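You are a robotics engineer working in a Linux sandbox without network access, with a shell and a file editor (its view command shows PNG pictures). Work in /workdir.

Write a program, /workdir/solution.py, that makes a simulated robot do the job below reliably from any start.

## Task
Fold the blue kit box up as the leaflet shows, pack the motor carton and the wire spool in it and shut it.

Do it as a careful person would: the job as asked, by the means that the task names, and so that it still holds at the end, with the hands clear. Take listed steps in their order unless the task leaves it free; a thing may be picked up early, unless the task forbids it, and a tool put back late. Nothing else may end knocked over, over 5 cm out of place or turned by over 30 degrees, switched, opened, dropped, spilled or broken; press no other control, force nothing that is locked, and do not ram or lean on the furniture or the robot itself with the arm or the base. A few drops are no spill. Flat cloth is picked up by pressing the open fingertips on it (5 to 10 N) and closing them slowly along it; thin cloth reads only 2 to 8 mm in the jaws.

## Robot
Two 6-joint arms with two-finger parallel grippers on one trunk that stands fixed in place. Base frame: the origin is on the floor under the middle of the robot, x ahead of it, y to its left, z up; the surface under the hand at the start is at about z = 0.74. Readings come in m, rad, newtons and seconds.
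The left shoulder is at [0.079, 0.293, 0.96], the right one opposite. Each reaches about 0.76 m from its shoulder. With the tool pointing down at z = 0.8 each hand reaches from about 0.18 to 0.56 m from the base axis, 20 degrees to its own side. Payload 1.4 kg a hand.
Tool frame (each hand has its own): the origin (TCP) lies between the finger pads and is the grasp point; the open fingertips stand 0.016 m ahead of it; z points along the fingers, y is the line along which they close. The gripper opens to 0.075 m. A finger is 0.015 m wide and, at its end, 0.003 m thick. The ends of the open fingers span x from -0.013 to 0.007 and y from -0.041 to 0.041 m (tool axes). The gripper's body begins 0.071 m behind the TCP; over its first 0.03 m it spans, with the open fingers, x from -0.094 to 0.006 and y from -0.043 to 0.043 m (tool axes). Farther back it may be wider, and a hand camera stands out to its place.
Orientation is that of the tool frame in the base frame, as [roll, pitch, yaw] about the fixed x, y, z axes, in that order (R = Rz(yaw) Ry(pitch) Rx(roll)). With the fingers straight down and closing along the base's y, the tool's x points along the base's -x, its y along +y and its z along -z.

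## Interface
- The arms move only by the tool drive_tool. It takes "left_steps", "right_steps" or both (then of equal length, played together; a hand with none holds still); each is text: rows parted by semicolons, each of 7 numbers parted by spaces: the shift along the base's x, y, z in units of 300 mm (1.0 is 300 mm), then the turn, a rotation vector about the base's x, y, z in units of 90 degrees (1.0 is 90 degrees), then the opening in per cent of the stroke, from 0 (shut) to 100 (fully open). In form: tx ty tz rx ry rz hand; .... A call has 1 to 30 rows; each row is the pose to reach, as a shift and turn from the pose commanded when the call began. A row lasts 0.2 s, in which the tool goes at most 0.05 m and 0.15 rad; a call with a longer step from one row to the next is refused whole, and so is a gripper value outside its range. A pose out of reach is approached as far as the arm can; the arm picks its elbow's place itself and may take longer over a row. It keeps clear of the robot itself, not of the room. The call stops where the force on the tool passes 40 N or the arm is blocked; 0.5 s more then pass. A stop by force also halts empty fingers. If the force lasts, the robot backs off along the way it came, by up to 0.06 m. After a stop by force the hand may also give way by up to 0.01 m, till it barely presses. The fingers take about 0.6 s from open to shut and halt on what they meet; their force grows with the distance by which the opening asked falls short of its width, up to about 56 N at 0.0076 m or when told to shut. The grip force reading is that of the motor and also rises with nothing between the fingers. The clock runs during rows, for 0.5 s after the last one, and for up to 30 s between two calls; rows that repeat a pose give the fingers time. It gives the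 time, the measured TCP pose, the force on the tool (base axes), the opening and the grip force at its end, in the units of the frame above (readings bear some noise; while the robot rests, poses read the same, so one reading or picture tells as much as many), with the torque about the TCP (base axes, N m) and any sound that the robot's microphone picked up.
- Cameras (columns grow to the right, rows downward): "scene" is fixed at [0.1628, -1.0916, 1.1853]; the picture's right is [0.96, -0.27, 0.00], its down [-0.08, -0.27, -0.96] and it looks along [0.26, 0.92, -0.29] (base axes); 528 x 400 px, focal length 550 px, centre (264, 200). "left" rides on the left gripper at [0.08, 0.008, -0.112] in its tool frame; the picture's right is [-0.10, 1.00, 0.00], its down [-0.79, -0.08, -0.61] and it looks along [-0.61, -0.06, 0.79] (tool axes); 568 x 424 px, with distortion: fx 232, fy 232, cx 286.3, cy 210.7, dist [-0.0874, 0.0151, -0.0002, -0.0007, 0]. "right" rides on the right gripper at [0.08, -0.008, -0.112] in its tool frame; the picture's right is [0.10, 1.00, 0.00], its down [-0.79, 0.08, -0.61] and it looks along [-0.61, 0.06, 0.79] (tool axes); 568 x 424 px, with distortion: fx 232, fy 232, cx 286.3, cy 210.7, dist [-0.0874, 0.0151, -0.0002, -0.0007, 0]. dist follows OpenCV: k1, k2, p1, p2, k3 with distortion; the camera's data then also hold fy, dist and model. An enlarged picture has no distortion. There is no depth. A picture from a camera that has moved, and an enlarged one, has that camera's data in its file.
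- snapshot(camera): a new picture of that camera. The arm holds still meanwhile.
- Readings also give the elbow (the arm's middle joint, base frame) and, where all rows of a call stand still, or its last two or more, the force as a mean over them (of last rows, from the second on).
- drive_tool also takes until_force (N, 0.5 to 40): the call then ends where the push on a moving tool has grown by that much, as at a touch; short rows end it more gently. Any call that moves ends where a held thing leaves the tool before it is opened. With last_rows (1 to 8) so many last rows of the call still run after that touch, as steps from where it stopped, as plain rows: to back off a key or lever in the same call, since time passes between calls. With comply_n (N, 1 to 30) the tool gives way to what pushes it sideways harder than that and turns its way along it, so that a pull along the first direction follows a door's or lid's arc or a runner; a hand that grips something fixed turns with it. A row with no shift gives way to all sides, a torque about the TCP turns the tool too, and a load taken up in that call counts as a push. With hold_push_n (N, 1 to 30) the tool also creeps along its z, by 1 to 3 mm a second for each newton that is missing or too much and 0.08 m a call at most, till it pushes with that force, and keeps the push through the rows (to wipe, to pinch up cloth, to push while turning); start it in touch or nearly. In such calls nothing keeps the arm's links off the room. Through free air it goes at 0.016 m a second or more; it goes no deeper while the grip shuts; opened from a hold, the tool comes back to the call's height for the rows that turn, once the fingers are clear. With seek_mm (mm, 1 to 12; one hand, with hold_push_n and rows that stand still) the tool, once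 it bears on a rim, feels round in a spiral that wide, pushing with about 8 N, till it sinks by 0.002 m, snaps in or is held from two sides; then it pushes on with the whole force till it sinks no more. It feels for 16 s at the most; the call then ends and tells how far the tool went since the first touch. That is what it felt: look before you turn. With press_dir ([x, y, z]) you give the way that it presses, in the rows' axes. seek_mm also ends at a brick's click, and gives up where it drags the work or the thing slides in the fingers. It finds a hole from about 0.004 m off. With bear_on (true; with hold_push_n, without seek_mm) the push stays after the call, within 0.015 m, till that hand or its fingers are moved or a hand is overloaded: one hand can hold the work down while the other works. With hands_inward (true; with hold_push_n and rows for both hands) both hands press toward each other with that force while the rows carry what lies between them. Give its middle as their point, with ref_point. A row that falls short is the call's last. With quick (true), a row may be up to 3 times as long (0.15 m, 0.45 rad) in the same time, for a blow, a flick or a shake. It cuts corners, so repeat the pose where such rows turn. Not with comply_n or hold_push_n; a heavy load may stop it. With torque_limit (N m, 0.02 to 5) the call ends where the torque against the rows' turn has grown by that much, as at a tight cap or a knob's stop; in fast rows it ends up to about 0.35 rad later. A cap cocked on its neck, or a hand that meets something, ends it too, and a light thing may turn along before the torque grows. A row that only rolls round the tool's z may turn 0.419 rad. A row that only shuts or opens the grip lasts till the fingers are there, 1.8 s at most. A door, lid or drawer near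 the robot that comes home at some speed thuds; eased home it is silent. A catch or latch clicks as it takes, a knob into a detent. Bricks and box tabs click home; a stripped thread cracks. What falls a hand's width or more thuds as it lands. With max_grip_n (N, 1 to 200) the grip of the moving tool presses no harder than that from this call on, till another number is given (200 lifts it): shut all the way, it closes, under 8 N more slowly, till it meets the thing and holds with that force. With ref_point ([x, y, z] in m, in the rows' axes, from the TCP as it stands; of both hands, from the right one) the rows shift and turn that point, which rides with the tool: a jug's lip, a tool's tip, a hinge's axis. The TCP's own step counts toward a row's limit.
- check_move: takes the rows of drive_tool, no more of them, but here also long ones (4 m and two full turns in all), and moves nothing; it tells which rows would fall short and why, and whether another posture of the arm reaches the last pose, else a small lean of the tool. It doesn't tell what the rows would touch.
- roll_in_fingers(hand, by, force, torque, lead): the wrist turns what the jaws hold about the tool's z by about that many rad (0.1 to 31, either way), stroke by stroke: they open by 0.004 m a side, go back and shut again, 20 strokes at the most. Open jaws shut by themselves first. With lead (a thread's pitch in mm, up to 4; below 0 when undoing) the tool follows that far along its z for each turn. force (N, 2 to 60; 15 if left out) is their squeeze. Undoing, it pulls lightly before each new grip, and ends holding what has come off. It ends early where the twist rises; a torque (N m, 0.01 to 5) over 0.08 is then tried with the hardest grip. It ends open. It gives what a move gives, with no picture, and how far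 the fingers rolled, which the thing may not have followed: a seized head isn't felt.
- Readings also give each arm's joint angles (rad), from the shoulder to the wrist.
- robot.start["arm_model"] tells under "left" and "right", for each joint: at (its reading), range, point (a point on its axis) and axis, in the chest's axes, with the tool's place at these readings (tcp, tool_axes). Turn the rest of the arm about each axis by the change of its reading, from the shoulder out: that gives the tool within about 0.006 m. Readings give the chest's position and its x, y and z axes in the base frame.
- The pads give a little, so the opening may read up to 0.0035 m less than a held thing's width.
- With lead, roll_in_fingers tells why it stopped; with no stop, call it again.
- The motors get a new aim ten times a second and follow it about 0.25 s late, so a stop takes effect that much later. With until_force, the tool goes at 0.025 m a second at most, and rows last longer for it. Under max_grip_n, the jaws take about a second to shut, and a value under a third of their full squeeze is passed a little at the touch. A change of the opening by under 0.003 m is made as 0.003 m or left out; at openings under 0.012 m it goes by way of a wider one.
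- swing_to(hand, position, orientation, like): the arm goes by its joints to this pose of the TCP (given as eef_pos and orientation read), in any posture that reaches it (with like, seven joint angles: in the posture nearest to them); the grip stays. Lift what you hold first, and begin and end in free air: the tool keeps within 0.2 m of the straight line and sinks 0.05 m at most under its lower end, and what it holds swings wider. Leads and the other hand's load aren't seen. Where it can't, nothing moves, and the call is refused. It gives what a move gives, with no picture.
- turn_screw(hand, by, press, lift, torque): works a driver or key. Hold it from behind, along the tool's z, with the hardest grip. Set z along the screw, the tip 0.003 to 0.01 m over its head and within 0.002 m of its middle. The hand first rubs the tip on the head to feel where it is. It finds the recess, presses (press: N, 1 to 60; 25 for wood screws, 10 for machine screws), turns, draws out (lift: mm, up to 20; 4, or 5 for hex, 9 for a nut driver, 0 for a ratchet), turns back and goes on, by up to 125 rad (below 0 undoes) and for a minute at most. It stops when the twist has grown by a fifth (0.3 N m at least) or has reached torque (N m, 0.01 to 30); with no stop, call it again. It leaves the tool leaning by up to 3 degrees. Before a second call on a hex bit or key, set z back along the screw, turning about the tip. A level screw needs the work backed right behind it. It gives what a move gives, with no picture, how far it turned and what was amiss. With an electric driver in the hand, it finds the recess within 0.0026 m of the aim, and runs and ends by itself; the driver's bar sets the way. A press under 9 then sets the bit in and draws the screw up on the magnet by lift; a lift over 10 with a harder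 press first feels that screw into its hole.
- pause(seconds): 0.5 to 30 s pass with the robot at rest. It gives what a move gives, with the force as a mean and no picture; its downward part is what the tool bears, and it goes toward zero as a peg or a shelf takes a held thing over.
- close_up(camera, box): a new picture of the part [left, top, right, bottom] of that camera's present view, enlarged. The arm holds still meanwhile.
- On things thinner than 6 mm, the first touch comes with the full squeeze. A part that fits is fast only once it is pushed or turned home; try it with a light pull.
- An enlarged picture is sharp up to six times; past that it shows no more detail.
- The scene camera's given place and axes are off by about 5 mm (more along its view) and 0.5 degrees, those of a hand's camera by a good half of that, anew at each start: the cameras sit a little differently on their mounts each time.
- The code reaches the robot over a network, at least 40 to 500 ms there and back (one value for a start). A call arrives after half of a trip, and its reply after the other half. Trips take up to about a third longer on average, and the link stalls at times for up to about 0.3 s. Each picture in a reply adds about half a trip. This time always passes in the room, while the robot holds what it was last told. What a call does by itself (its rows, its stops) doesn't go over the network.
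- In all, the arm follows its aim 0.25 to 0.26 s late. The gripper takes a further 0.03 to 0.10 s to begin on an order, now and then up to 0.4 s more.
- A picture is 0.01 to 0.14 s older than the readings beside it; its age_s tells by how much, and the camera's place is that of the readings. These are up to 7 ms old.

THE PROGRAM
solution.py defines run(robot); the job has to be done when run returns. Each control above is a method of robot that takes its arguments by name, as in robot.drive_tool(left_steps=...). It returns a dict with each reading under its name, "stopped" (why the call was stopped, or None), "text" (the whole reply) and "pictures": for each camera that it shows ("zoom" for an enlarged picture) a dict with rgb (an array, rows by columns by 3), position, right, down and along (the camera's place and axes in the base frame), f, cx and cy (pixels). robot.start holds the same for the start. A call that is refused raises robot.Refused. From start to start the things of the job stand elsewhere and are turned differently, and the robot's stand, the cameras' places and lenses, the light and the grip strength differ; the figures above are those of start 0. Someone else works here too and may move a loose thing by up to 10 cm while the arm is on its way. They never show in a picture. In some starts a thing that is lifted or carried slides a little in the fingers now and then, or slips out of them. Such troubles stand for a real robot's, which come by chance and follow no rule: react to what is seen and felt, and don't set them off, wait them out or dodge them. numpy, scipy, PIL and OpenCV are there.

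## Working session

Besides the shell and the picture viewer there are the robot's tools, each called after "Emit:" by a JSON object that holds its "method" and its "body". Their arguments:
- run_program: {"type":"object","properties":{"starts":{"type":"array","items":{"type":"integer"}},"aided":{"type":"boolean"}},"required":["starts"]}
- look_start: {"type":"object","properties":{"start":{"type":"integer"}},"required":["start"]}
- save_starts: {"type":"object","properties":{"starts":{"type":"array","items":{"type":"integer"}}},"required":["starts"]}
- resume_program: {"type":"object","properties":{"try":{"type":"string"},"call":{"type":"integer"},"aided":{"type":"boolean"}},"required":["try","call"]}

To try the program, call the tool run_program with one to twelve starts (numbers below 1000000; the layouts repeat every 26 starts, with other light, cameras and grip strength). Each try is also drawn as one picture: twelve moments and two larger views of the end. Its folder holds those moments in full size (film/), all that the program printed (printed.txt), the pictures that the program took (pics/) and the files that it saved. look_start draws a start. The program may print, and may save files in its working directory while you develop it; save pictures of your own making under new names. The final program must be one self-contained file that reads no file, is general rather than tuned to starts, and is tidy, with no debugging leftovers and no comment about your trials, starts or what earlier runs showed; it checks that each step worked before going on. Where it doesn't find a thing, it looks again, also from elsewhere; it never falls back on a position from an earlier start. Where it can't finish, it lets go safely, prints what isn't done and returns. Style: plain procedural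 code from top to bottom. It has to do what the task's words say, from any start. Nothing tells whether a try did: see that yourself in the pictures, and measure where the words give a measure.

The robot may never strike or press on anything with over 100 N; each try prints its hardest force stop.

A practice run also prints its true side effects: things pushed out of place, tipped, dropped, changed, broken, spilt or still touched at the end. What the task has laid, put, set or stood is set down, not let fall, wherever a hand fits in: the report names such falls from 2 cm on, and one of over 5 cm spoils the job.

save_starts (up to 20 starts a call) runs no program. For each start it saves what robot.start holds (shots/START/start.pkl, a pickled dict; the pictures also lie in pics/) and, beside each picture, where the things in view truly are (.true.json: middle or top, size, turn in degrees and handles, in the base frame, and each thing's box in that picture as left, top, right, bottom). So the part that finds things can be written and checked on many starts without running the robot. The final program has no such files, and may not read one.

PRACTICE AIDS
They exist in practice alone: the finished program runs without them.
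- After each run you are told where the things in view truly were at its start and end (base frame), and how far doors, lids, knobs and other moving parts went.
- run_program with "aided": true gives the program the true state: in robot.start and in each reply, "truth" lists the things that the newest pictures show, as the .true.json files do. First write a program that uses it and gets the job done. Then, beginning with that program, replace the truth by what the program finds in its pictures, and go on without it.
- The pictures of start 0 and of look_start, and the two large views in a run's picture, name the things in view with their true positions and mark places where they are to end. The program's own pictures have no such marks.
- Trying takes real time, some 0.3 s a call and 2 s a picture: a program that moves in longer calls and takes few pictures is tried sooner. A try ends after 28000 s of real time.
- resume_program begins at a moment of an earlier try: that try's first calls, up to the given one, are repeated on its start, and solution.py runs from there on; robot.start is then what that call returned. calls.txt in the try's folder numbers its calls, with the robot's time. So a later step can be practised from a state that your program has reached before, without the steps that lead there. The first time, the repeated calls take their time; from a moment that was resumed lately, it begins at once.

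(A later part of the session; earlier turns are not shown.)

```bash
cd /workdir && ls dev && cat dev/b.sh && cat dev/harness.py 2>/dev/null | head -150; cat dev/lg.sh; cat dev/ed.py; ls; ls runs 2>/dev/null | tail -20
```

```text
__pycache__
b.sh
bench.py
cal1.py
cal2.py
cal3.py
coll.py
dry.py
e1.py
e10.py
e11.py
e12.py
e13.py
e14.py
e15.py
e16.py
e17.py
e18.py
e19.py
e2.py
e20.py
e21.py
e22.py
e23.py
e24.py
e25.py
e26.py
e27.py
e28.py
e29.py
e3.py
e30.py
e31.py
e32.py
e33.py
e34.py
e35.py
e36.py
e37.py
e38.py
e39.py
e4.py
e40.py
e41.py
e42.py
e43.py
e44.py
e45.py
e46.py
e47.py
e48.py
e5.py
e6.py
e7.py
e8.py
e9.py
ed.py
elb.py
fitcoll.py
fitk.py
harness.py
kin.py
lg.sh
lib0.py
lib1.py
lk.py
load.py
mk.sh
mont.py
off.py
pc.py
r1.py
r2.py
spheres.pkl
srch.py
t1.py
t2.py
t3.py
t4.py
t5.py
t6.py
t7.py
vis.py
x1.py
x2.py
x3.py
x4.py
x_body.py
x_coll.py
# usage: b.sh STOP TRIES [run stage] [extra.py]   builds the dev program;  b.sh final builds the final one
cd /workdir
python - "$@" <<'P'
import sys,glob,pickle
src="\n\n".join(open(f).read() for f in sorted(glob.glob('src/[a-y]_*.py')))
a=sys.argv[1:]
if a[0]!='final':
    extra=''
    if a[-1].endswith('.py'): extra=open(a.pop()).read()
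    res=(a[2],int(a[3])) if len(a)>2 else None
    src+="\nSTOP=%d; TRIES=%d; RESUME=%r\n"%(int(a[0]),int(a[1]),res)+open('dev/harness.py').read()+"\n"+extra
    if res and res[1]<=40: print('resume',res[0],'call',pickle.load(open('runs/%s/stage%02d.pkl'%res,'rb'))[2])
else:
    src=src.replace("    S.match = max(matches)\n","")
compile(src,'s','exec'); open('solution.py','w').write(src)
P
# ---- dev harness
import pickle, time, sys, traceback
np.set_printoptions(precision=1, suppress=True, linewidth=220)
_LOG = open('log.txt', 'w'); _T = {}; _N = [0]
_SH = {'left side':'sL','right side':'sR','left front ear':'feL','right front ear':'feR','left back ear':'beL','right back ear':'beR','front':'fr','top':'top','inner':'in','back':'bk','flap':'flap','lid':'lid','left wing':'wL','right wing':'wR'}
_TN = {'front wall':'front','wall top':'top','inner wall':'inner','back wall':'back','lid flap':'flap','left lid wing':'left wing','right lid wing':'right wing'}
def say(*a): print(*a, file=_LOG, flush=True)
class _Robot:
    def __init__(s, r): s.r = r; s.start = r.start; s.Refused = r.Refused; s.up(r.start)
    def up(s, rep):
        for t in rep.get('truth', []): _T[t['name']] = t
        _T['fresh'] = [t['name'] for t in rep.get('truth', [])]
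    def __getattr__(s, k):
        def f(**kw):
            _N[0] += 1; rep = getattr(s.r, k)(**kw); s.up(rep)
            if k == 'drive_tool':
                odd = [l for l in rep['text'].split('\n') if ': [' not in l and not l.startswith(('time','left_','right_','truth','stops so far'))] + ([rep['stopped'][:90]] if rep['stopped'] and 'stopped in' not in rep['text'] else [])
                if odd: say('   !', _N[0], ' | '.join(odd)[:200])
            return rep
        return f
def _true():
    A = {_TN.get(k[13:], k[13:]): t['now'] for k, t in _T.items() if k != 'fresh' and 'now' in t and k in _T['fresh']}
    t = _T.get('blue kit box')
    return (None, A, 0) if t is None else (np.r_[np.array(t['centre'][:2]) * 1e3, wrap(t['yaw'] + 90)], A, t['tilt'])
def _state():
    p, A, tilt = _true()
    if p is None: return ''
    d = p - S.state[-3:] - getattr(S, 'off', 0); d[:2] = (box_frame()[0].T @ np.r_[d[:2], 0])[:2]
    last = getattr(S, 'lastA', {}); ch = {k: a for k, a in A.items() if abs(a - last.get(k, 0)) >= 1.5}; S.lastA = {**last, **ch}
    return 'box(%.0f,%.0f,%.0f,t%.0f) ' % (*d, tilt) + ' '.join('%s=%.0f' % (_SH[k], a) for k, a in ch.items())
sys.path.insert(0, '/workdir/dev'); from coll import clearance
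def _gap():
    g = clearance(forward, joints(LEFT), joints(RIGHT)); return 'GAP %.0f' % g if g < 0 else ''
_mt = move_together
def move_together(paths, **o):
    low = {h: min(inverse(h, *motor_pose(h, p, joints(h))[0][:2], joints(h))[1] for p in ps[-1:] + ps[:1]) for h, ps in paths.items()}
    ok = _mt(paths, **o)
    for h, ps in paths.items():
        say(' ', _N[0], HAND[h][0], '%.0f %.0f %.0f' % tuple(ps[-1][0]), '> %.0f %.0f %.0f' % tuple(fingertip(h)[0]), 'b%.0f,%.0f,%.0f' % tuple(box_frame()[0].T @ S.arm[h].bias) if length(S.arm[h].bias) > 0 else '',
            'F%.0f,%.0f,%.0f' % tuple(box_frame()[0].T @ reading(h, 'force')), 'g%.0f' % jaw_gap(h), _state(), '' if ok else 'CUT', 'REACH %.2f' % low[h] if low[h] < 0.04 else '', _gap())
    return ok
_tr = travel
def travel(h, pose, **o):
    mg = inverse(h, *motor_pose(h, pose)[0][:2])[1]; ok = _tr(h, pose, **o)
    say(' ', _N[0], HAND[h][0], 'travel %.0f %.0f %.0f' % tuple(pose[0]), '> %.0f %.0f %.0f' % tuple(fingertip(h)[0]), _state(), '' if ok else 'CUT', 'REACH %.2f' % mg if mg < 0.04 else '', _gap())
    return ok
_dr = drive; _CALLS = open('calls.pkl', 'wb')
def drive(*a, **o):
    ok = _dr(*a, **o); pickle.dump((_N[0], pickle.dumps({k: v for k, v in vars(S).items() if k != 'robot'})), _CALLS); _CALLS.flush(); return ok
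_sj = set_jaws
def set_jaws(h, gap, *a, **o):
    ok = _sj(h, gap, *a, **o); say(' ', _N[0], HAND[h][0], 'jaws %.0f > %.1f' % (gap, jaw_gap(h)), _state()); return ok
_mb = match_box; _F = []
def match_box(*a):
    f = _mb(*a); _F.append('%d/%.2f%s' % (f.count, f.quality, '' if f.trusted else '?')); return f
_lk = look
def look(h, *unknown, **o):
    _F.clear(); n = _N[0] + 1; keep = {k: v for k, v in vars(S).items() if k != 'robot'}
    keep = pickle.dumps((keep, h, unknown, o, n)); t0 = time.process_time()
    ok = _lk(h, *unknown, **o); p, A, tilt = _true(); e = ''
    pickle.dump((keep, p, A), _LOOKS); _LOOKS.flush()
    if p is not None:
        if o.get('moved') == 0.1: S.off = p - S.state[-3:]
        e = 'err %s ' % (S.state[-3:] - p + getattr(S, 'off', 0)) + ' '.join('%s %.0f/%.0f' % (_SH[k], S.angles[k], a) for k, a in A.items() if abs(S.angles[k] - a) > 3 or k in unknown)
    else: e = ' '.join('%s %.0f' % (_SH[k], S.angles[k]) for k in unknown)
    say('LOOK', n, HAND[h][0], *_F, 'ok' if ok else 'FAILED', S.state[-3:], e, 'cpu%.1f' % (time.process_time() - t0))
    return ok
_fi = find_item
def find_item(h, name, *a):
    r = _fi(h, name, *a); t = _T.get('motor carton' if name == 'carton' else 'wire spool')
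    say('ITEM', _N[0], name, r, '%.2f c%.2f' % (S.match[0], S.match[4]), 'true %s z%.0f t%s' % (np.r_[np.array(t['centre'][:2]) * 1e3, t['yaw']] - getattr(S, 'off', 0), t['centre'][2] * 1e3, t['tilt']) if t else '')
    return r
def zoom(point=(0, 0, 30), size=350):
    c = S.scene; d = to_base((np.array(point, float), np.eye(3), 0))[0] / 1e3 - c['position']; z = d @ c['along']
    u = c['cx'] + c['f'] * (d @ c['right']) / z; v = c['cy'] + c['f'] * (d @ c['down']) / z; w = c['f'] * size / 1e3 / z / 2; hh = w * 400 / 528
    S.robot.close_up(camera='scene', box=[int(max(0, u - w)), int(max(0, v - hh)), int(min(528, u + w)), int(min(400, v + hh))])
_LOOKS = open('looks.pkl', 'wb')
def run(robot):
    r = _Robot(robot); first = 0; t0 = time.time()
    if RESUME:
        if RESUME[1] > 40:
            f = open('/workdir/runs/%s/calls.pkl' % RESUME[0], 'rb')
            while _N[0] != RESUME[1]: _N[0], keep = pickle.load(f)
            keep = pickle.loads(keep); first = STOP - 1; STEPS[first] = ('exp', exp)
        else: keep, first, _N[0] = pickle.load(open('/workdir/runs/%s/stage%02d.pkl' % RESUME, 'rb'))
        vars(S).update(keep); S.robot = r
        if not hasattr(S, 'locked'):
            S.locked = {'base'}
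            if S.clicks: S.angles.update({'front': 90, 'top': 80, 'inner': 99, 'left side': 90, 'right side': 90, 'left front ear': 90, 'right front ear': 90}); S.locked |= {'front', 'top', 'inner', 'left side', 'right side', 'left front ear', 'right front ear'}
        for a in S.arm.values(): vars(a).setdefault('push', np.zeros(3)); vars(a).setdefault('adrift', True)
        S.reply = {**S.reply, **{k: v for k, v in robot.start.items() if k.startswith(('left', 'right'))}}
    else:
        begin(r); S.scene = {k: v for k, v in robot.start['pictures']['scene'].items() if k != 'rgb'}
        S.reply = {k: v for k, v in S.reply.items() if k != 'pictures'}
    summary = []
    for number, (text, step) in list(enumerate(STEPS))[first:STOP]:
        pickle.dump(({k: v for k, v in vars(S).items() if k != 'robot'}, number, _N[0]), open('stage%02d.pkl' % number, 'wb'))
        say('#### stage', number, text, 'call', _N[0], 'time', S.reply['time'], 'real %.0f' % (time.time() - t0)); tries = [0]
        def counted():
            tries[0] += 1
            if tries[0] > 1: say('#### again', number, 'call', _N[0])
            if tries[0] > TRIES: raise Unfinished('dev limit')
            return step()
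        try: done = attempt(counted)
        except Exception as e:
            say(traceback.format_exc()); print('stage', number, repr(e)[:150]); done = False
        if tries[0] > 1: summary.append('%d x%d' % (number, tries[0]))
        if not done: print('FAILED stage', number, text, 'call', _N[0]); break
    else:
        number += 1
        pickle.dump(({k: v for k, v in vars(S).items() if k != 'robot'}, number, _N[0]), open('stage%02d.pkl' % number, 'wb'))
    say('#### end', number, 'call', _N[0], 'time', S.reply['time'], 'real %.0f' % (time.time() - t0))
    print('end', number, 'calls', _N[0], 'retries', summary)
# lg.sh [run-glob] [from-stage] [to-stage]
d=/workdir/runs/$1; [ -n "$1" -a -d $d ] || d=$(ls -d /workdir/runs/${1:-*}* | tail -1); sed -n "/#### stage ${2:-[0-9]*} /,/#### stage ${3:-99} /p" $d/log.txt | grep -v '^  File\|^    [a-zr~^]\|^      \|^Traceback' | sed 's/  */ /g; s/box(\(-\?[01],\)\{3\}t0)//' | cut -c1-170
def edit(path, pairs):
    s=open('/workdir/src/'+path).read()
    for a,b in pairs:
        if isinstance(a,tuple):
            i=s.index(a[0]); j=s.index(a[1],i); s=s[:i]+b+s[j:]
        else:
            assert s.count(a)==1,(a,s.count(a)); s=s.replace(a,b)
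    open('/workdir/src/'+path,'w').write(s)
dev
pics
runs
shots
solution.py
src
start0
069_start14
070_start14
071_start14
072_start14
073_start14
074_start14
075_start14
076_start14
077_start14
078_start14
079_start14
080_start14
081_start14
082_start14
083_start0
083_start1
083_start15
083_start2
083_start3
083_start8
```

```bash
cd /workdir && sh dev/lg.sh 083_start8 3 4 | head -70; echo; sh dev/lg.sh 083_start0 5 11
```

```text
#### stage 3 lay the blank straight call 38 time 54.6 real 26
 39 r travel 23 -105 106 > 23 -109 104 box(-5,-6,-1,t0) 
LOOK 40 r 327/0.81 ok [489.3 -97.1 -51.2] err [ 7.3 1.9 -0.2] cpu0.2
 41 r travel 58 -251 150 > 59 -249 148 box(-3,-7,0,t0) 
 42 l travel -55 108 60 > -55 108 61 box(-3,-7,0,t0) 
 43 r travel -55 -108 60 > -55 -108 62 box(-3,-7,0,t0) 
 44 l -55 108 12 > -53 109 16 F1,1,0 g0 box(-3,-7,0,t0) 
 44 r -55 -108 12 > -55 -108 14 F-0,0,1 g0 box(-3,-7,0,t0) 
 45 l -55 108 -4 > -53 109 5 F-7,-2,3 g0 box(-3,-7,0,t0) 
 45 r -55 -108 -4 > -55 -108 5 F0,-2,4 g0 box(-3,-7,0,t0) 
 46 l -86 100 -4 > -69 103 7 F6,2,-0 g0 box(-6,-6,1,t0) 
 46 r -66 -116 -4 > -57 -109 5 F1,-0,6 g0 box(-6,-6,1,t0) 
 47 l -116 90 -4 > -108 93 7 b-11,-2,0 F4,-1,1 g0 box(-23,-8,3,t0) 
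 47 r -77 -122 -4 > -71 -112 5 b-6,-5,0 F3,1,5 g0 box(-23,-8,3,t0) 
 48 l -145 80 -4 > -142 80 7 b-17,-4,0 F2,-0,0 g0 box(-42,-13,5,t0) 
 48 r -88 -128 -4 > -89 -121 5 b-11,-12,0 F2,2,3 g0 box(-42,-13,5,t0) 
 49 l -174 70 -4 > -171 71 7 b-19,-4,0 F3,0,2 g0 box(-56,-15,7,t0) 
 49 r -98 -133 -4 > -99 -126 5 b-10,-17,0 F2,-0,5 g0 box(-56,-15,7,t0) 
 50 l -202 58 -4 > -201 60 8 b-21,-5,0 F4,-0,1 g0 box(-71,-19,10,t0) 
 50 r -109 -137 -4 > -109 -132 5 b-10,-21,0 F1,2,4 g0 box(-71,-19,10,t0) 
 51 l -229 46 -4 > -233 45 5 b-21,-6,0 F2,1,3 g0 box(-85,-22,11,t0) 
 51 r -119 -139 -4 > -120 -137 5 b-10,-24,0 F1,2,3 g0 box(-85,-22,11,t0) 
 52 l -249 35 -4 > -247 37 5 b-18,-6,0 F1,1,1 g0 box(-89,-24,11,t0) 
 52 r -122 -140 -4 > -123 -139 5 b-9,-26,0 F2,3,5 g0 box(-89,-24,11,t0) 
 53 l -253 25 -4 > -254 28 5 b-20,-7,0 F3,2,1 g0 box(-90,-24,12,t0) 
 53 r -112 -138 -4 > -122 -140 5 b-9,-26,0 F-0,1,5 g0 box(-90,-24,12,t0) 
 54 l -257 15 -4 > -257 18 5 b-19,-9,0 F2,2,1 g0 box(-86,-26,14,t0) 
 54 r -101 -135 -4 > -113 -143 5 b-2,-25,0 F-1,-1,4 g0 box(-86,-26,14,t0) 
 55 l -260 4 -4 > -260 6 5 b-18,-11,0 F1,3,2 g0 box(-79,-26,17,t0) 
 55 r -91 -131 -4 > -98 -143 5 b6,-20,0 F-2,-2,4 g0 box(-79,-26,17,t0) 
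 56 l -260 4 -4 > -260 6 5 b-18,-13,0 F2,2,1 g0 box(-76,-25,17,t0) 
 56 r -91 -131 -4 > -95 -141 4 b10,-12,0 F-3,-3,8 g0 box(-76,-25,17,t0) 
 57 l -260 4 -4 > -260 6 5 b-18,-14,0 F1,2,2 g0 box(-75,-23,17,t0) 
 57 r -91 -131 -4 > -94 -141 4 b13,-5,0 F-2,-2,8 g0 box(-75,-23,17,t0) 
 58 l -260 4 -4 > -260 6 5 b-18,-15,0 F2,3,2 g0 box(-74,-23,17,t0) 
 58 r -91 -131 -4 > -92 -139 4 b14,2,0 F-3,-3,7 g0 box(-74,-23,17,t0) 
 59 l -260 4 -4 > -261 3 5 b-17,-16,0 F2,3,1 g0 box(-73,-22,17,t0) 
 59 r -91 -131 -4 > -92 -138 4 b15,8,0 F-3,-4,8 g0 box(-73,-22,17,t0) 
 60 l -261 3 75 > -263 3 73 F-1,1,-2 g0 box(-73,-22,17,t0) 
 60 r -92 -138 74 > -93 -139 72 F-2,-0,-1 g0 box(-73,-22,17,t0) 
 61 l travel -55 300 150 > -57 300 150 box(42,-54,-34,t0) 
 62 r travel -66 -85 106 > -66 -85 106 box(42,-54,-34,t0) 
LOOK 63 r 14/0.03? 323/0.82 ok [434.1 -52.5 -34.3] err [ 7.1 1.5 -0.3] cpu0.5
 64 l -285 232 161 > -286 231 158 F0,1,-0 g0 box(-5,-5,0,t0) 
 65 r -77 -92 115 > -77 -93 114 F-1,-1,-2 g0 box(-5,-5,0,t0) 
 66 r travel 53 -263 150 > 53 -263 151 box(-5,-5,0,t0) 
#### again 3 call 66
 67 r travel -7 -107 106 > -3 -110 109 box(-5,-5,0,t0) 
LOOK 68 r 303/0.82 ok [433.8 -51.8 -34.3] err [ 6.8 2.2 -0.3] cpu0.2
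 69 r travel 54 -264 150 > 51 -261 148 box(-4,-6,0,t0) 
 70 l travel -55 108 60 > -56 109 62 box(-4,-6,0,t0) 
 71 r travel -55 -108 60 > -54 -107 64 box(-4,-6,0,t0) 
 72 l -55 108 12 > -54 109 15 F2,0,1 g0 box(-4,-6,0,t0) 
 72 r -55 -108 12 > -54 -107 15 F0,-0,0 g0 box(-4,-6,0,t0) 
 73 l -55 108 -4 > -54 109 4 F1,0,4 g0 box(-4,-6,0,t0) 
 73 r -55 -108 -4 > -54 -108 5 F-0,-1,6 g0 box(-4,-6,0,t0) 
 74 l -88 105 -4 > -67 107 5 F4,1,2 g0 box(-8,-4,1,t0) 
 74 r -63 -109 -4 > -55 -107 5 F2,-1,6 g0 box(-8,-4,1,t0) 
 75 l -121 101 -4 > -110 102 5 b-15,-1,0 F3,-1,2 g0 box(-22,2,6,t0) 
 75 r -69 -109 -4 > -60 -106 5 b-5,-1,0 F3,-1,6 g0 box(-22,2,6,t0) 
 76 l -152 95 -4 > -149 95 5 b-22,-2,0 F3,0,1 g0 box(-41,7,10,t0) 
 76 r -76 -107 -4 > -70 -104 5 b-12,-3,0 F4,0,6 g0 box(-41,7,10,t0) 
 77 l -168 86 -4 > -165 88 5 b-24,-2,0 F3,1,2 g0 box(-47,9,13,t0) 
 77 r -68 -106 -4 > -71 -104 5 b-16,-5,0 F3,-0,6 g0 box(-47,9,13,t0) 
 78 l -176 73 -4 > -176 79 5 b-26,-4,0 F3,1,1 g0 box(-51,10,15,t0) 
 78 r -54 -105 -4 > -69 -104 5 b-14,-6,0 F-2,-2,5 g0 box(-51,10,15,t0) 
 79 l -176 73 -4 > -177 77 5 b-26,-8,0 F2,2,4 g0 box(-51,10,15,t0) 
 79 r -54 -105 -4 > -66 -104 5 b-3,-7,0 F-4,-1,5 g0 box(-51,10,15,t0) 
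 80 l -176 73 -4 > -178 74 5 b-25,-10,0 F1,1,5 g0 box(-49,11,17,t0) 
 80 r -54 -105 -4 > -61 -104 5 b6,-8,0 F-5,-0,8 g0 box(-49,11,17,t0) 

#### stage 5 fold the right side up call 116 time 165.9 real 81
 117 l travel -59 90 106 > -56 90 109  
LOOK 118 l 317/0.79 ok [383.7 3.3 4.8] err [-0.7 -0.5 -0. ] sL 6/-0 sR 1/-0 cpu0.6
 119 l travel -10 112 78 > -11 111 80  
 120 l -10 112 11 > -10 112 12 F-2,0,2 g0  
 121 l -10 112 3 > -15 120 2 F-2,2,18 g0  
 122 r travel -73 -79 106 > -71 -79 109  
LOOK 123 r 265/0.77 ok [385.4 3.2 4.6] err [ 1.1 -0.6 -0.2] cpu0.2
 124 r travel -20 -117 52 > -21 -116 52  
 125 r -20 -107 1 > -18 -108 7 F-1,-1,4 g74  
 126 r -20 -72 3 > -21 -89 5 F-0,-4,2 g74  
 127 r -20 -112 52 > -21 -112 49 F2,1,-1 g74 box(-1,1,0,t1) 
 128 r -20 -112 97 > -20 -112 92 F-0,1,-1 g74 box(-1,1,0,t1) 
 129 r travel -73 -79 106 > -71 -79 105 box(-1,1,0,t1) 
LOOK 130 r 264/0.77 ok [384.9 3.6 4.8] err [ 0.6 -0.2 -0. ] cpu0.2
 131 r travel 5 -152 80 > 8 -150 81 box(-1,0,0,t1) 
 132 r 5 -139 40 > 7 -140 42 F-2,-1,2 g45 box(-1,0,0,t1) 
 133 r 5 -133 20 > 6 -134 23 F-1,-1,2 g45 box(-1,0,0,t1) 
 134 r 5 -133 26 > 5 -133 24 F-0,-0,-2 g45 box(-1,0,0,t1) 
 135 r 5 -91 25 > 8 -97 24 F-0,-2,1 g45 box(-1,0,0,t4) sL=4 
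 136 r 5 -91 25 > 5 -90 23 b-2,6,0 F1,-2,1 g45 box(-0,1,0,t5) 
 137 r 5 -98 9 > 5 -92 17 F-0,3,1 g3 box(-1,0,0,t5) sR=24 wL=2 
 138 r 5 -59 118 > 2 -59 115 F-1,-0,-1 g3 box(-1,16,0,t34) sL=21 sR=34 bk=4 
 139 l -17 119 85 > -21 118 82 F3,-1,-1 g0 box(-0,16,0,t32) sL=12 sR=36 bk=0 
 140 l travel -30 300 150 > -33 298 146 box(-0,17,0,t32) 
 141 r 5 -89 17 > 5 -85 20 F-1,-1,1 g3 box(3,4,0,t3) sL=8 sR=74 
 142 r 5 -74 5 > 7 -72 9 F-1,-2,1 g3 box(3,8,1,t0) feR=-4 sR=136 beR=-4 
 143 r 5 -89 17 > 4 -87 14 F1,1,-1 g3 box(1,1,0,t1) feR=-1 sR=79 beR=-1 
 144 r 4 -87 14 > 4 -88 14 F-0,-0,-1 g3 box(1,1,0,t1) 
 145 r jaws 24 > 23.8  
 146 r -25 -98 77 > -22 -97 77 F1,0,-2 g24  
 147 r travel -80 -298 150 > -83 -297 147  
 148 l travel -59 90 106 > -58 92 109  
LOOK 149 l 281/0.76 ok [385.1 3.8 5.1] err [-0.2 -1. 0.3] sL 10/8 sR 79/78 cpu0.6
#### stage 6 fold the left side up call 149 time 223.8 real 112
 150 l travel -29 300 150 > -27 297 150  
 151 r travel -73 -79 106 > -68 -79 106  
LOOK 152 r 192/0.72 ok [385.3 3.9 5. ] err [-0.1 -0.9 0.2] sL 9/8 cpu0.6
 153 r travel 10 -40 78 > 9 -39 79  
 154 r 10 -40 11 > 10 -39 16 F1,-0,2 g0  
 155 r 10 -40 11 > 10 -39 11 b-0,-0,-4 F0,0,0 g0  
 156 r 10 -40 3 > 6 -44 1 b-0,-0,-4 F-2,-2,15 g0  
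 157 l travel -58 90 106 > -56 93 107  
LOOK 158 l 234/0.72 ok [385. 3.7 5.1] err [-0.3 -1. 0.2] cpu0.2
 159 l travel 5 152 80 > 5 152 80  
 160 l 5 139 40 > 3 141 40 F-1,0,1 g45  
 161 l 5 133 20 > 4 135 24 F-2,2,4 g45  
 162 l 5 133 26 > 4 135 24 F0,0,-2 g45  
 163 l 5 91 25 > 8 103 24 F-2,8,4 g45  sL=15 
 164 l 5 91 25 > 11 95 24 b-3,-11,0 F-4,12,6 g45  sL=20 
 165 l 5 91 25 > 11 93 24 b-8,-15,0 F0,10,4 g45  sL=21 
 166 l 5 91 25 > 11 92 24 b-13,-16,0 F1,10,2 g45  
 167 l 5 98 9 > 9 100 13 F-1,1,3 g2  sL=32 
 168 r 5 -44 85 > 3 -44 82 F0,0,-2 g0  
 169 r travel -82 -298 150 > -80 -296 147  
 171 l 5 74 5 > 12 69 15 F2,-1,4 g2 box(3,-1,1,t0) sL=138 beL=-5 feL=-5 
 172 l 5 89 17 > 12 87 23 F1,-1,1 g2 box(5,-2,1,t0) sL=80 beL=-1 feL=-1 
 173 l 12 87 23 > 14 87 23 F1,-0,-1 g2 box(5,-2,1,t0) 
 174 l jaws 24 > 24.0 box(5,-2,1,t0) 
 175 l -19 97 85 > -17 98 83 F3,-3,-2 g24 box(5,-2,1,t0) 
 176 l travel -29 300 150 > -29 301 151 box(5,-2,1,t0) 
 177 r travel -73 -79 106 > -70 -81 107 box(5,-2,1,t0) 
LOOK 178 r 189/0.90 ok [390.8 1.5 5.6] err [ 0.4 -0.3 -0.2] sL 80/80 cpu0.5
#### stage 7 square the right side call 178 time 272.0 real 137
 179 r travel -90 -294 150 > -89 -292 148  
 180 l travel -57 91 106 > -53 93 108  
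LOOK 181 l 194/0.88 ok [391. 1.6 5.7] err [ 0.7 -0.2 -0.1] sR 78/78 cpu0.5
 182 l travel -32 -106 90 > -34 -103 84  REACH -0.11 
 183 l -10 -92 25 > -13 -91 22 F0,-1,0 g40  REACH 0.01 
 184 l -10 -92 25 > -12 -87 21 b3,-0,3 F4,-6,-1 g40  
 185 l -10 -92 25 > -12 -86 25 b4,-4,6 F3,-5,-0 g40  
 186 l -10 -92 25 > -12 -86 25 b6,-9,6 F-4,7,1 g40  REACH 0.01 
 187 l jaws 0 > 1.9 box(-1,6,0,t0) 
 188 l -10 -65 9 > 14 -90 37 b8,-14,6 F-0,1,4 g2 box(41,-28,-12,t8) feR=-19 sL=78 sR=145 bk=2 beR=-19 
 189 l -10 -88 25 > -0 -101 31 b8,-14,6 F-5,8,-1 g2 box(11,-12,0,t2) feR=-6 sR=86 beR=-6 
 190 l -0 -101 31 > -1 -102 30 F4,-6,-0 g2 box(11,-11,0,t2) 
 191 l jaws 24 > 24.0 box(10,-11,0,t0) bk=0
 192 l -20 -106 98 > -19 -106 99 F3,-3,-0 g24 box(10,-11,0,t0) 
 193 l travel -57 91 106 > -57 90 104 box(10,-11,0,t0) 
LOOK 194 l 195/0.68 65/0.26? ok [402.7 -9.1 5.7] err [ 0.4 -0.9 -0.1] sR 85/85 cpu1.1
#### stage 8 square the left side call 194 time 300.9 real 150
 195 l travel -42 315 150 > -44 313 148  
 196 r travel -74 -78 106 > -71 -79 107  
LOOK 197 r 188/0.85 ok [403.5 -9.4 5.7] err [ 1.1 -1.2 -0.1] sL 79/78 cpu0.5
 198 r travel -32 104 90 > -31 104 93  
 199 r -10 91 25 > -11 95 30 F-1,-1,1 g40  
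 200 r -10 91 25 > -11 89 21 b1,-4,-4 F1,1,1 g40  
 201 r -10 91 25 > -8 92 26 b2,-2,-1 F-3,-1,-0 g40  
 202 r jaws 0 > 1.9  
 203 r -10 65 9 > 12 69 29 b2,-2,-1 F0,0,4 g2 box(34,9,12,t5) sL=146 beL=-24 feL=-23 bk=2 
 204 r -10 88 25 > -4 87 28 b2,-2,-1 F-4,-5,0 g2 box(4,1,0,t1) sL=87 beL=-9 feL=-8 
 205 r -4 87 28 > -3 89 29 F-1,-2,1 g2 box(5,2,0,t1) 
 206 r jaws 24 > 24.0 box(5,2,0,t0) bk=-0
 207 r -25 91 95 > -27 91 90 F-0,1,-1 g24 box(5,2,0,t0) 
 208 r travel -74 -78 106 > -75 -77 104 box(5,2,0,t0) 
LOOK 209 r 195/0.81 ok [408.2 -7.4 6.1] err [-0.1 -0.2 0.3] sL 87/86 beL -2/-9 cpu0.5
#### stage 9 fold the left front ear in call 209 time 328.3 real 163
 210 r travel -75 -77 106 > -76 -78 107  
LOOK 211 r 190/0.80 ok [408.6 -7.4 5.9] err [ 0.3 -0.2 0.1] beL -3/-9 feL -9/-8 cpu0.4
 212 r travel 150 -55 78 > 139 -56 78  REACH -0.22 
 213 r 150 -55 11 > 151 -55 15 F-4,-0,2 g0  REACH 0.02 
 214 r 150 -55 11 > 149 -56 10 b-1,0,-3 F0,0,0 g0  
 215 r 150 -55 3 > 144 -58 0 b-1,0,-3 F-4,-1,14 g0  
 216 l travel -57 91 106 > -56 91 108  
LOOK 217 l 203/0.56 81/0.36? ok [407.3 -8.2 6. ] err [-1. -1. 0.2] beL -3/-9 feL 4/-8 beR -10/-6 cpu0.5
 218 l travel -98 97 94 > -97 96 95  
 219 l -108 85 21 > -107 84 23 F1,2,2 g53  
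 220 l jaws 0 > 1.9 box(0,4,-1,t0) sL=83 feL=36
 222 l -41 76 22 > -40 74 23 F2,-1,-0 g2 box(-1,1,-0,t1) sL=85 feL=159 bk=-6 lid=5 
 223 l -72 53 23 > -71 50 25 F1,-1,2 g2  feL=94 bk=-0 lid=0 
 224 l -71 50 25 > -72 50 25 F-0,0,-1 g2  
 225 l jaws 24 > 24.0  
 226 l -72 67 93 > -73 67 89 F-1,1,-0 g24  
 227 l travel -57 91 106 > -57 90 104  
LOOK 228 l 220/0.75 ok [406.3 -7.5 6.3] err [-0.1 -0.3 0.4] beL -3/-9 feL 92/92 beR -10/-6 cpu0.3
 229 r 144 -58 85 > 133 -60 79 F8,1,-2 g0  REACH -0.09 
 230 r travel -108 -282 150 > -103 -281 151  
#### stage 10 fold the right front ear in call 230 time 372.1 real 188
 231 l travel -56 91 106 > -57 91 105  
LOOK 232 l 253/0.74 ok [405.7 -7.3 6.2] err [-0.7 -0.1 0.4] feR -5/-6 beL -3/-9 beR -10/-6 cpu0.5
 233 l travel 150 55 78 > 154 53 80  
 234 l 150 55 11 > 152 54 15 F-6,2,2 g0  
 235 l 150 55 11 > 149 56 7 b-2,1,-3 F-0,-0,1 g0  
 236 l 150 55 11 > 151 55 13 b-0,-0,1 F-3,2,0 g0  
 237 l 150 55 3 > 146 59 0 b-0,-0,1 F4,-1,12 g0  
 238 r travel -75 -77 106 > -72 -76 107  
LOOK 239 r 220/0.91 ok [406.1 -7.7 6. ] err [ 0.7 -0.5 0.2] beL -13/-9 beR -10/-6 cpu0.2
 240 r travel -98 -105 94 > -95 -105 95  REACH 0.02 
 241 r -108 -91 21 > -105 -93 23 F-3,-0,1 g57  
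 242 r -108 -91 21 > -108 -90 21 b-3,1,-2 F-1,-1,2 g57  
 243 r jaws 0 > 1.9 box(-0,-3,1,t0) feR=36 sR=80
 245 r -41 -76 22 > -46 -72 22 b-3,1,-2 F0,-1,0 g2 box(-4,3,-1,t2) feR=158 sR=83 fr=2 bk=-8 lid=6 
 246 r -72 -53 24 > -74 -51 24 b-3,1,-2 F-1,1,4 g2 box(-4,3,-1,t0) feR=93 bk=-0 lid=0 
 247 r -74 -51 24 > -75 -50 24 F-1,-1,1 g2 box(-4,3,-1,t0) 
 248 r jaws 24 > 24.0 box(-4,3,-1,t0) 
 249 r -75 -69 92 > -76 -69 88 F2,2,-1 g24 box(-4,3,-1,t0) 
 250 r travel -75 -77 106 > -75 -76 104 box(-4,3,-1,t0) 
LOOK 251 r 253/0.84 ok [402.1 -6.4 4.7] err [ 0.7 -1.2 -0.2] feR 91/92 beL -13/-9 beR -10/-6 cpu0.4
 252 l 146 61 85 > 149 57 92 F-1,-1,0 g0  
 253 l travel -47 311 150 > -47 309 149  
#### stage 11 turn the box call 253 time 416.8 real 213
```

```bash
cd /workdir && sh dev/lg.sh 083_start0 13 14 | sed -n '8,75p'; echo ------; sh dev/lg.sh 083_start1 13 14 | sed -n '22,60p'
```

```text
LOOK 299 r 294/0.71 ok [402.3 -15.2 87.7] err [-0.1 1. -0.1] beR -10/-6 cpu0.2
 300 r travel -145 -39 105 > -144 -37 105  
 301 r -140 -39 46 > -143 -43 49 F-1,2,1 g43  
 302 r -140 -39 46 > -137 -37 45 b3,3,-2 F-0,-5,-2 g43  
 303 r -140 -39 46 > -138 -36 44 b0,2,-0 F-0,1,0 g43  
 304 r -140 -39 46 > -141 -40 48 b-2,-0,1 F0,2,0 g43  
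 305 r -77 -39 44 > -83 -41 47 b-2,-0,1 F-2,3,2 g42  fr=73 in=76 
 306 r -63 -39 42 > -66 -40 46 b-2,-0,1 F-4,-2,3 g43  fr=85 
 307 r -63 -39 42 > -65 -40 45 b-2,0,-1 F-2,-1,3 g43  fr=87 
 308 r -62 -39 38 > -62 -40 40 b-2,0,-1 F-2,2,1 g43  fr=91 top=4 in=80 
 309 r -61 -39 32 > -61 -40 35 b-2,0,-2 F-3,1,3 g42  top=6 in=91 
 310 r -61 -39 32 > -61 -40 35 b-2,1,-5 F-5,1,5 g42  
 311 r -61 -39 25 > -61 -40 31 b-2,1,-5 F-4,2,5 g39  top=7 in=100 
 312 r -61 -39 25 > -61 -40 30 b-2,1,-9 F-5,1,6 g39  in=103 
 313 r -63 -39 22 > -62 -40 25 b-2,1,-9 F-6,1,7 g33  top=9 in=116 
 314 r -63 -39 22 > -62 -40 25 b-2,2,-12 F-5,1,7 g33  
 315 r -65 -39 19 > -64 -40 22 b-2,2,-12 F-5,1,7 g29  in=126 feL=90 
 316 r -67 -39 18 > -65 -41 20 b-2,2,-13 F-5,-3,9 g24  top=17 
 317 r -70 -39 15 > -67 -41 17 b-2,3,-15 F-3,-6,9 g17  top=35 
 ! 318 stopped in row 1 (right hand): the held thing left the tool; the commanded pose is now the measured one
 ! 319 stopped in row 1 (right hand): the held thing left the tool; the commanded pose is now the measured one
 319 r -72 -39 14 > -74 -41 17 b-2,3,-17 F0,-0,-0 g12 box(-3,1,0,t0) sR=87 top=51 in=122 CUT 
 320 r -72 -39 14 > -58 -42 14 b-2,4,-19 F-4,3,8 g11 box(12,-2,0,t0) 
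 321 r jaws 0 > 8.4 box(12,-2,0,t2) top=57
 322 r -59 -42 14 > -61 -42 15 F-0,0,3 g8 box(12,-2,0,t2) 
 323 l 53 2 85 > 55 4 82 F0,-0,-2 g0 box(12,-2,0,t2) top=59 in=121 
 324 l 10 120 120 > 11 118 119 F-2,-2,-1 g0 box(12,-2,0,t2) 
LOOK 325 l 146/0.65 20/0.06? ok [407.9 -13.1 86.9] err [ 3.6 -9.9 -0.9] beL -4/-9 cpu0.4
 327 l travel -58 90 85 > -57 90 86 box(10,4,1,t2) sL=88 
 328 l -57 90 86 > -58 90 86 F-0,-1,0 g0 box(10,4,1,t2) 
 329 l -71 70 56 > -71 73 57 F1,1,0 g0 box(10,4,1,t2) 
 330 l -71 70 56 > -70 70 56 b-0,-3,-1 F1,1,0 g0 box(10,4,1,t2) 
 331 l -71 70 50 > -67 72 49 b-0,-3,-1 F1,-0,6 g0 box(10,4,1,t2) 
 332 l -71 70 50 > -67 74 46 b-0,-3,-1 F-0,0,15 g0 box(10,4,1,t2) 
 333 l -71 70 50 > -64 77 42 b-0,-3,-1 F-2,0,24 g0 box(10,4,1,t2) 
 334 r -63 -38 15 > -64 -38 14 F-0,-1,8 g8 box(10,4,1,t2) 
 335 l -71 70 50 > -63 79 37 b-0,-3,-1 F-2,-0,25 g0 box(10,4,1,t2) 
 336 r -63 -38 15 > -65 -38 14 F-1,1,8 g8 box(10,4,1,t2) 
 337 l -71 70 50 > -63 79 36 b-0,-3,-1 F-1,1,29 g0 box(10,4,1,t2) 
 338 r -63 -38 15 > -65 -38 13 F-0,0,10 g8 box(10,4,1,t2) 
 339 l -71 70 50 > -63 80 35 b-0,-3,-1 F-3,-1,31 g0 box(10,4,1,t2) 
 340 r -63 -38 15 > -65 -38 13 F2,-1,12 g8 box(10,4,1,t2) top=60 in=119 
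 ! 341 stopped in row 3 (left hand): the arm was blocked; the commanded pose is now the measured one
 ! 342 stopped in row 7 (left hand): the arm was blocked; the commanded pose is now the measured one
 342 r -63 -38 15 > -65 -38 16 F1,1,1 g8 box(10,4,1,t2) CUT 
 343 l -58 90 85 > -49 98 67 F-2,-2,-1 g0 box(10,4,1,t1) 
 345 l travel 10 120 120 > 10 121 120 box(10,4,1,t2) 
 346 l 10 120 120 > 10 120 120 F0,1,1 g0 box(10,4,1,t2) 
LOOK 347 l 154/0.68 150/0.68 ok [407.7 -4.2 87.4] err [ 3.4 -1. -0.4] beL -4/-9 top 57/60 cpu0.3
 348 l travel -58 90 85 > -56 90 86 box(1,3,0,t2) 
 349 l -56 90 86 > -57 90 87 F-1,-1,0 g0 box(1,3,0,t2) 
 350 l -71 70 56 > -70 72 57 F1,1,-1 g0 box(1,3,0,t2) 
 351 l -71 70 56 > -72 69 57 b-1,-2,-1 F2,2,0 g0 box(1,3,0,t2) GAP -0
 352 l -71 70 50 > -70 72 49 b-1,-2,-1 F-1,2,5 g0 box(1,3,0,t1) GAP -2
 353 l -71 70 50 > -69 74 46 b-1,-2,-1 F1,0,16 g0 box(-0,3,0,t1) 
 354 l -71 70 50 > -66 77 41 b-1,-2,-1 F-0,0,24 g0 box(-0,3,0,t2) 
 355 r -74 -38 16 > -74 -39 14 F1,-2,8 g8 box(-0,3,0,t2) 
 356 l -71 70 50 > -66 80 37 b-1,-2,-1 F0,-0,25 g0 box(-0,3,0,t2) 
 357 r -74 -38 16 > -75 -39 13 F-1,1,8 g8 box(-0,3,0,t1) 
 358 l -71 70 50 > -65 80 36 b-1,-2,-1 F-1,-1,29 g0 box(-0,3,0,t1) 
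 359 r -74 -38 16 > -75 -39 13 F1,-1,10 g8 box(-0,3,0,t1) 
 360 l -71 70 50 > -65 80 35 b-1,-2,-1 F-3,-0,31 g0 box(-0,3,0,t1) 
 361 r -74 -38 16 > -74 -38 13 F1,-1,11 g8 box(-0,3,0,t1) 
 362 r -74 -38 16 > -74 -38 15 F1,-1,2 g8 box(-0,3,0,t1) 
 363 l -58 90 85 > -59 90 84 F-4,-2,-1 g0 box(-0,3,0,t1) 
 364 l travel 10 120 120 > 9 121 119 box(-0,3,0,t1) 
 365 r -145 -39 105 > -144 -36 99 F1,2,-1 g42 box(10,4,0,t0) feR=87 sL=86 sR=85 fr=52 top=35 in=73 feL=87 
 366 l 9 121 129 > 10 122 126 F0,0,-1 g0 box(10,4,0,t0) 
------
 302 r -67 -39 18 > -63 -40 20 b2,-0,-11 F-4,-2,7 g24  feL=90 top=12 in=131 feR=90 
 303 r -70 -39 15 > -66 -40 17 b2,0,-13 F-6,3,9 g18  top=30 in=128 
 304 r -72 -39 14 > -67 -40 16 b2,0,-15 F-6,2,7 g13  top=44 in=125 
 305 r jaws 0 > 8.3  top=56 in=123
 306 r -70 -40 15 > -72 -41 16 F0,1,3 g10  in=120 
 307 l 56 4 85 > 56 7 81 F0,-1,-3 g0  
 308 l 10 120 120 > 9 119 119 F-0,-1,-1 g0  
LOOK 309 l 185/0.79 ok [410.1 -16.7 88.4] err [ 4.2 -0.4 -0.4] cpu0.2
 310 l travel -58 90 85 > -58 91 85 box(0,4,0,t0) 
 311 l -58 91 85 > -58 90 86 F-1,0,-1 g0 box(0,4,0,t0) 
 312 l -71 70 56 > -71 72 57 F4,3,1 g0 box(0,4,0,t0) 
 313 l -71 70 56 > -71 69 57 b-0,-2,-1 F-2,-0,0 g0 box(0,4,0,t0) GAP -1
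 314 l -71 70 50 > -69 72 49 b-0,-2,-1 F-0,0,6 g0 box(0,4,0,t0) 
 315 l -71 70 50 > -69 74 47 b-0,-2,-1 F-0,-0,16 g0 box(0,4,0,t0) top=60 
 ! 316 heard: click, click
 316 l -71 70 50 > -65 78 41 b-0,-2,-1 F0,-0,23 g0 box(0,4,0,t0) sL=89 top=81 in=100 sR=89 
 317 r -73 -35 16 > -74 -36 15 F-1,1,2 g9 box(0,4,0,t0) 
 318 l -58 90 85 > -59 88 83 F-3,-1,-0 g0 box(0,4,0,t0) 
 319 l travel 10 120 120 > 8 122 120 box(0,4,0,t0) 
 320 l travel 314 89 150 > 316 90 151 box(0,4,0,t0) 
 321 r -74 -36 15 > -73 -35 16 F2,-5,-1 g9 box(0,4,0,t0) 
 322 r jaws 40 > 40.3 box(0,4,0,t0) top=79
 323 r -73 -36 100 > -73 -34 95 F-2,5,-1 g40 box(0,4,0,t0) 
#### stage 14 fold the left back ear in call 323 time 651.0 real 328
```

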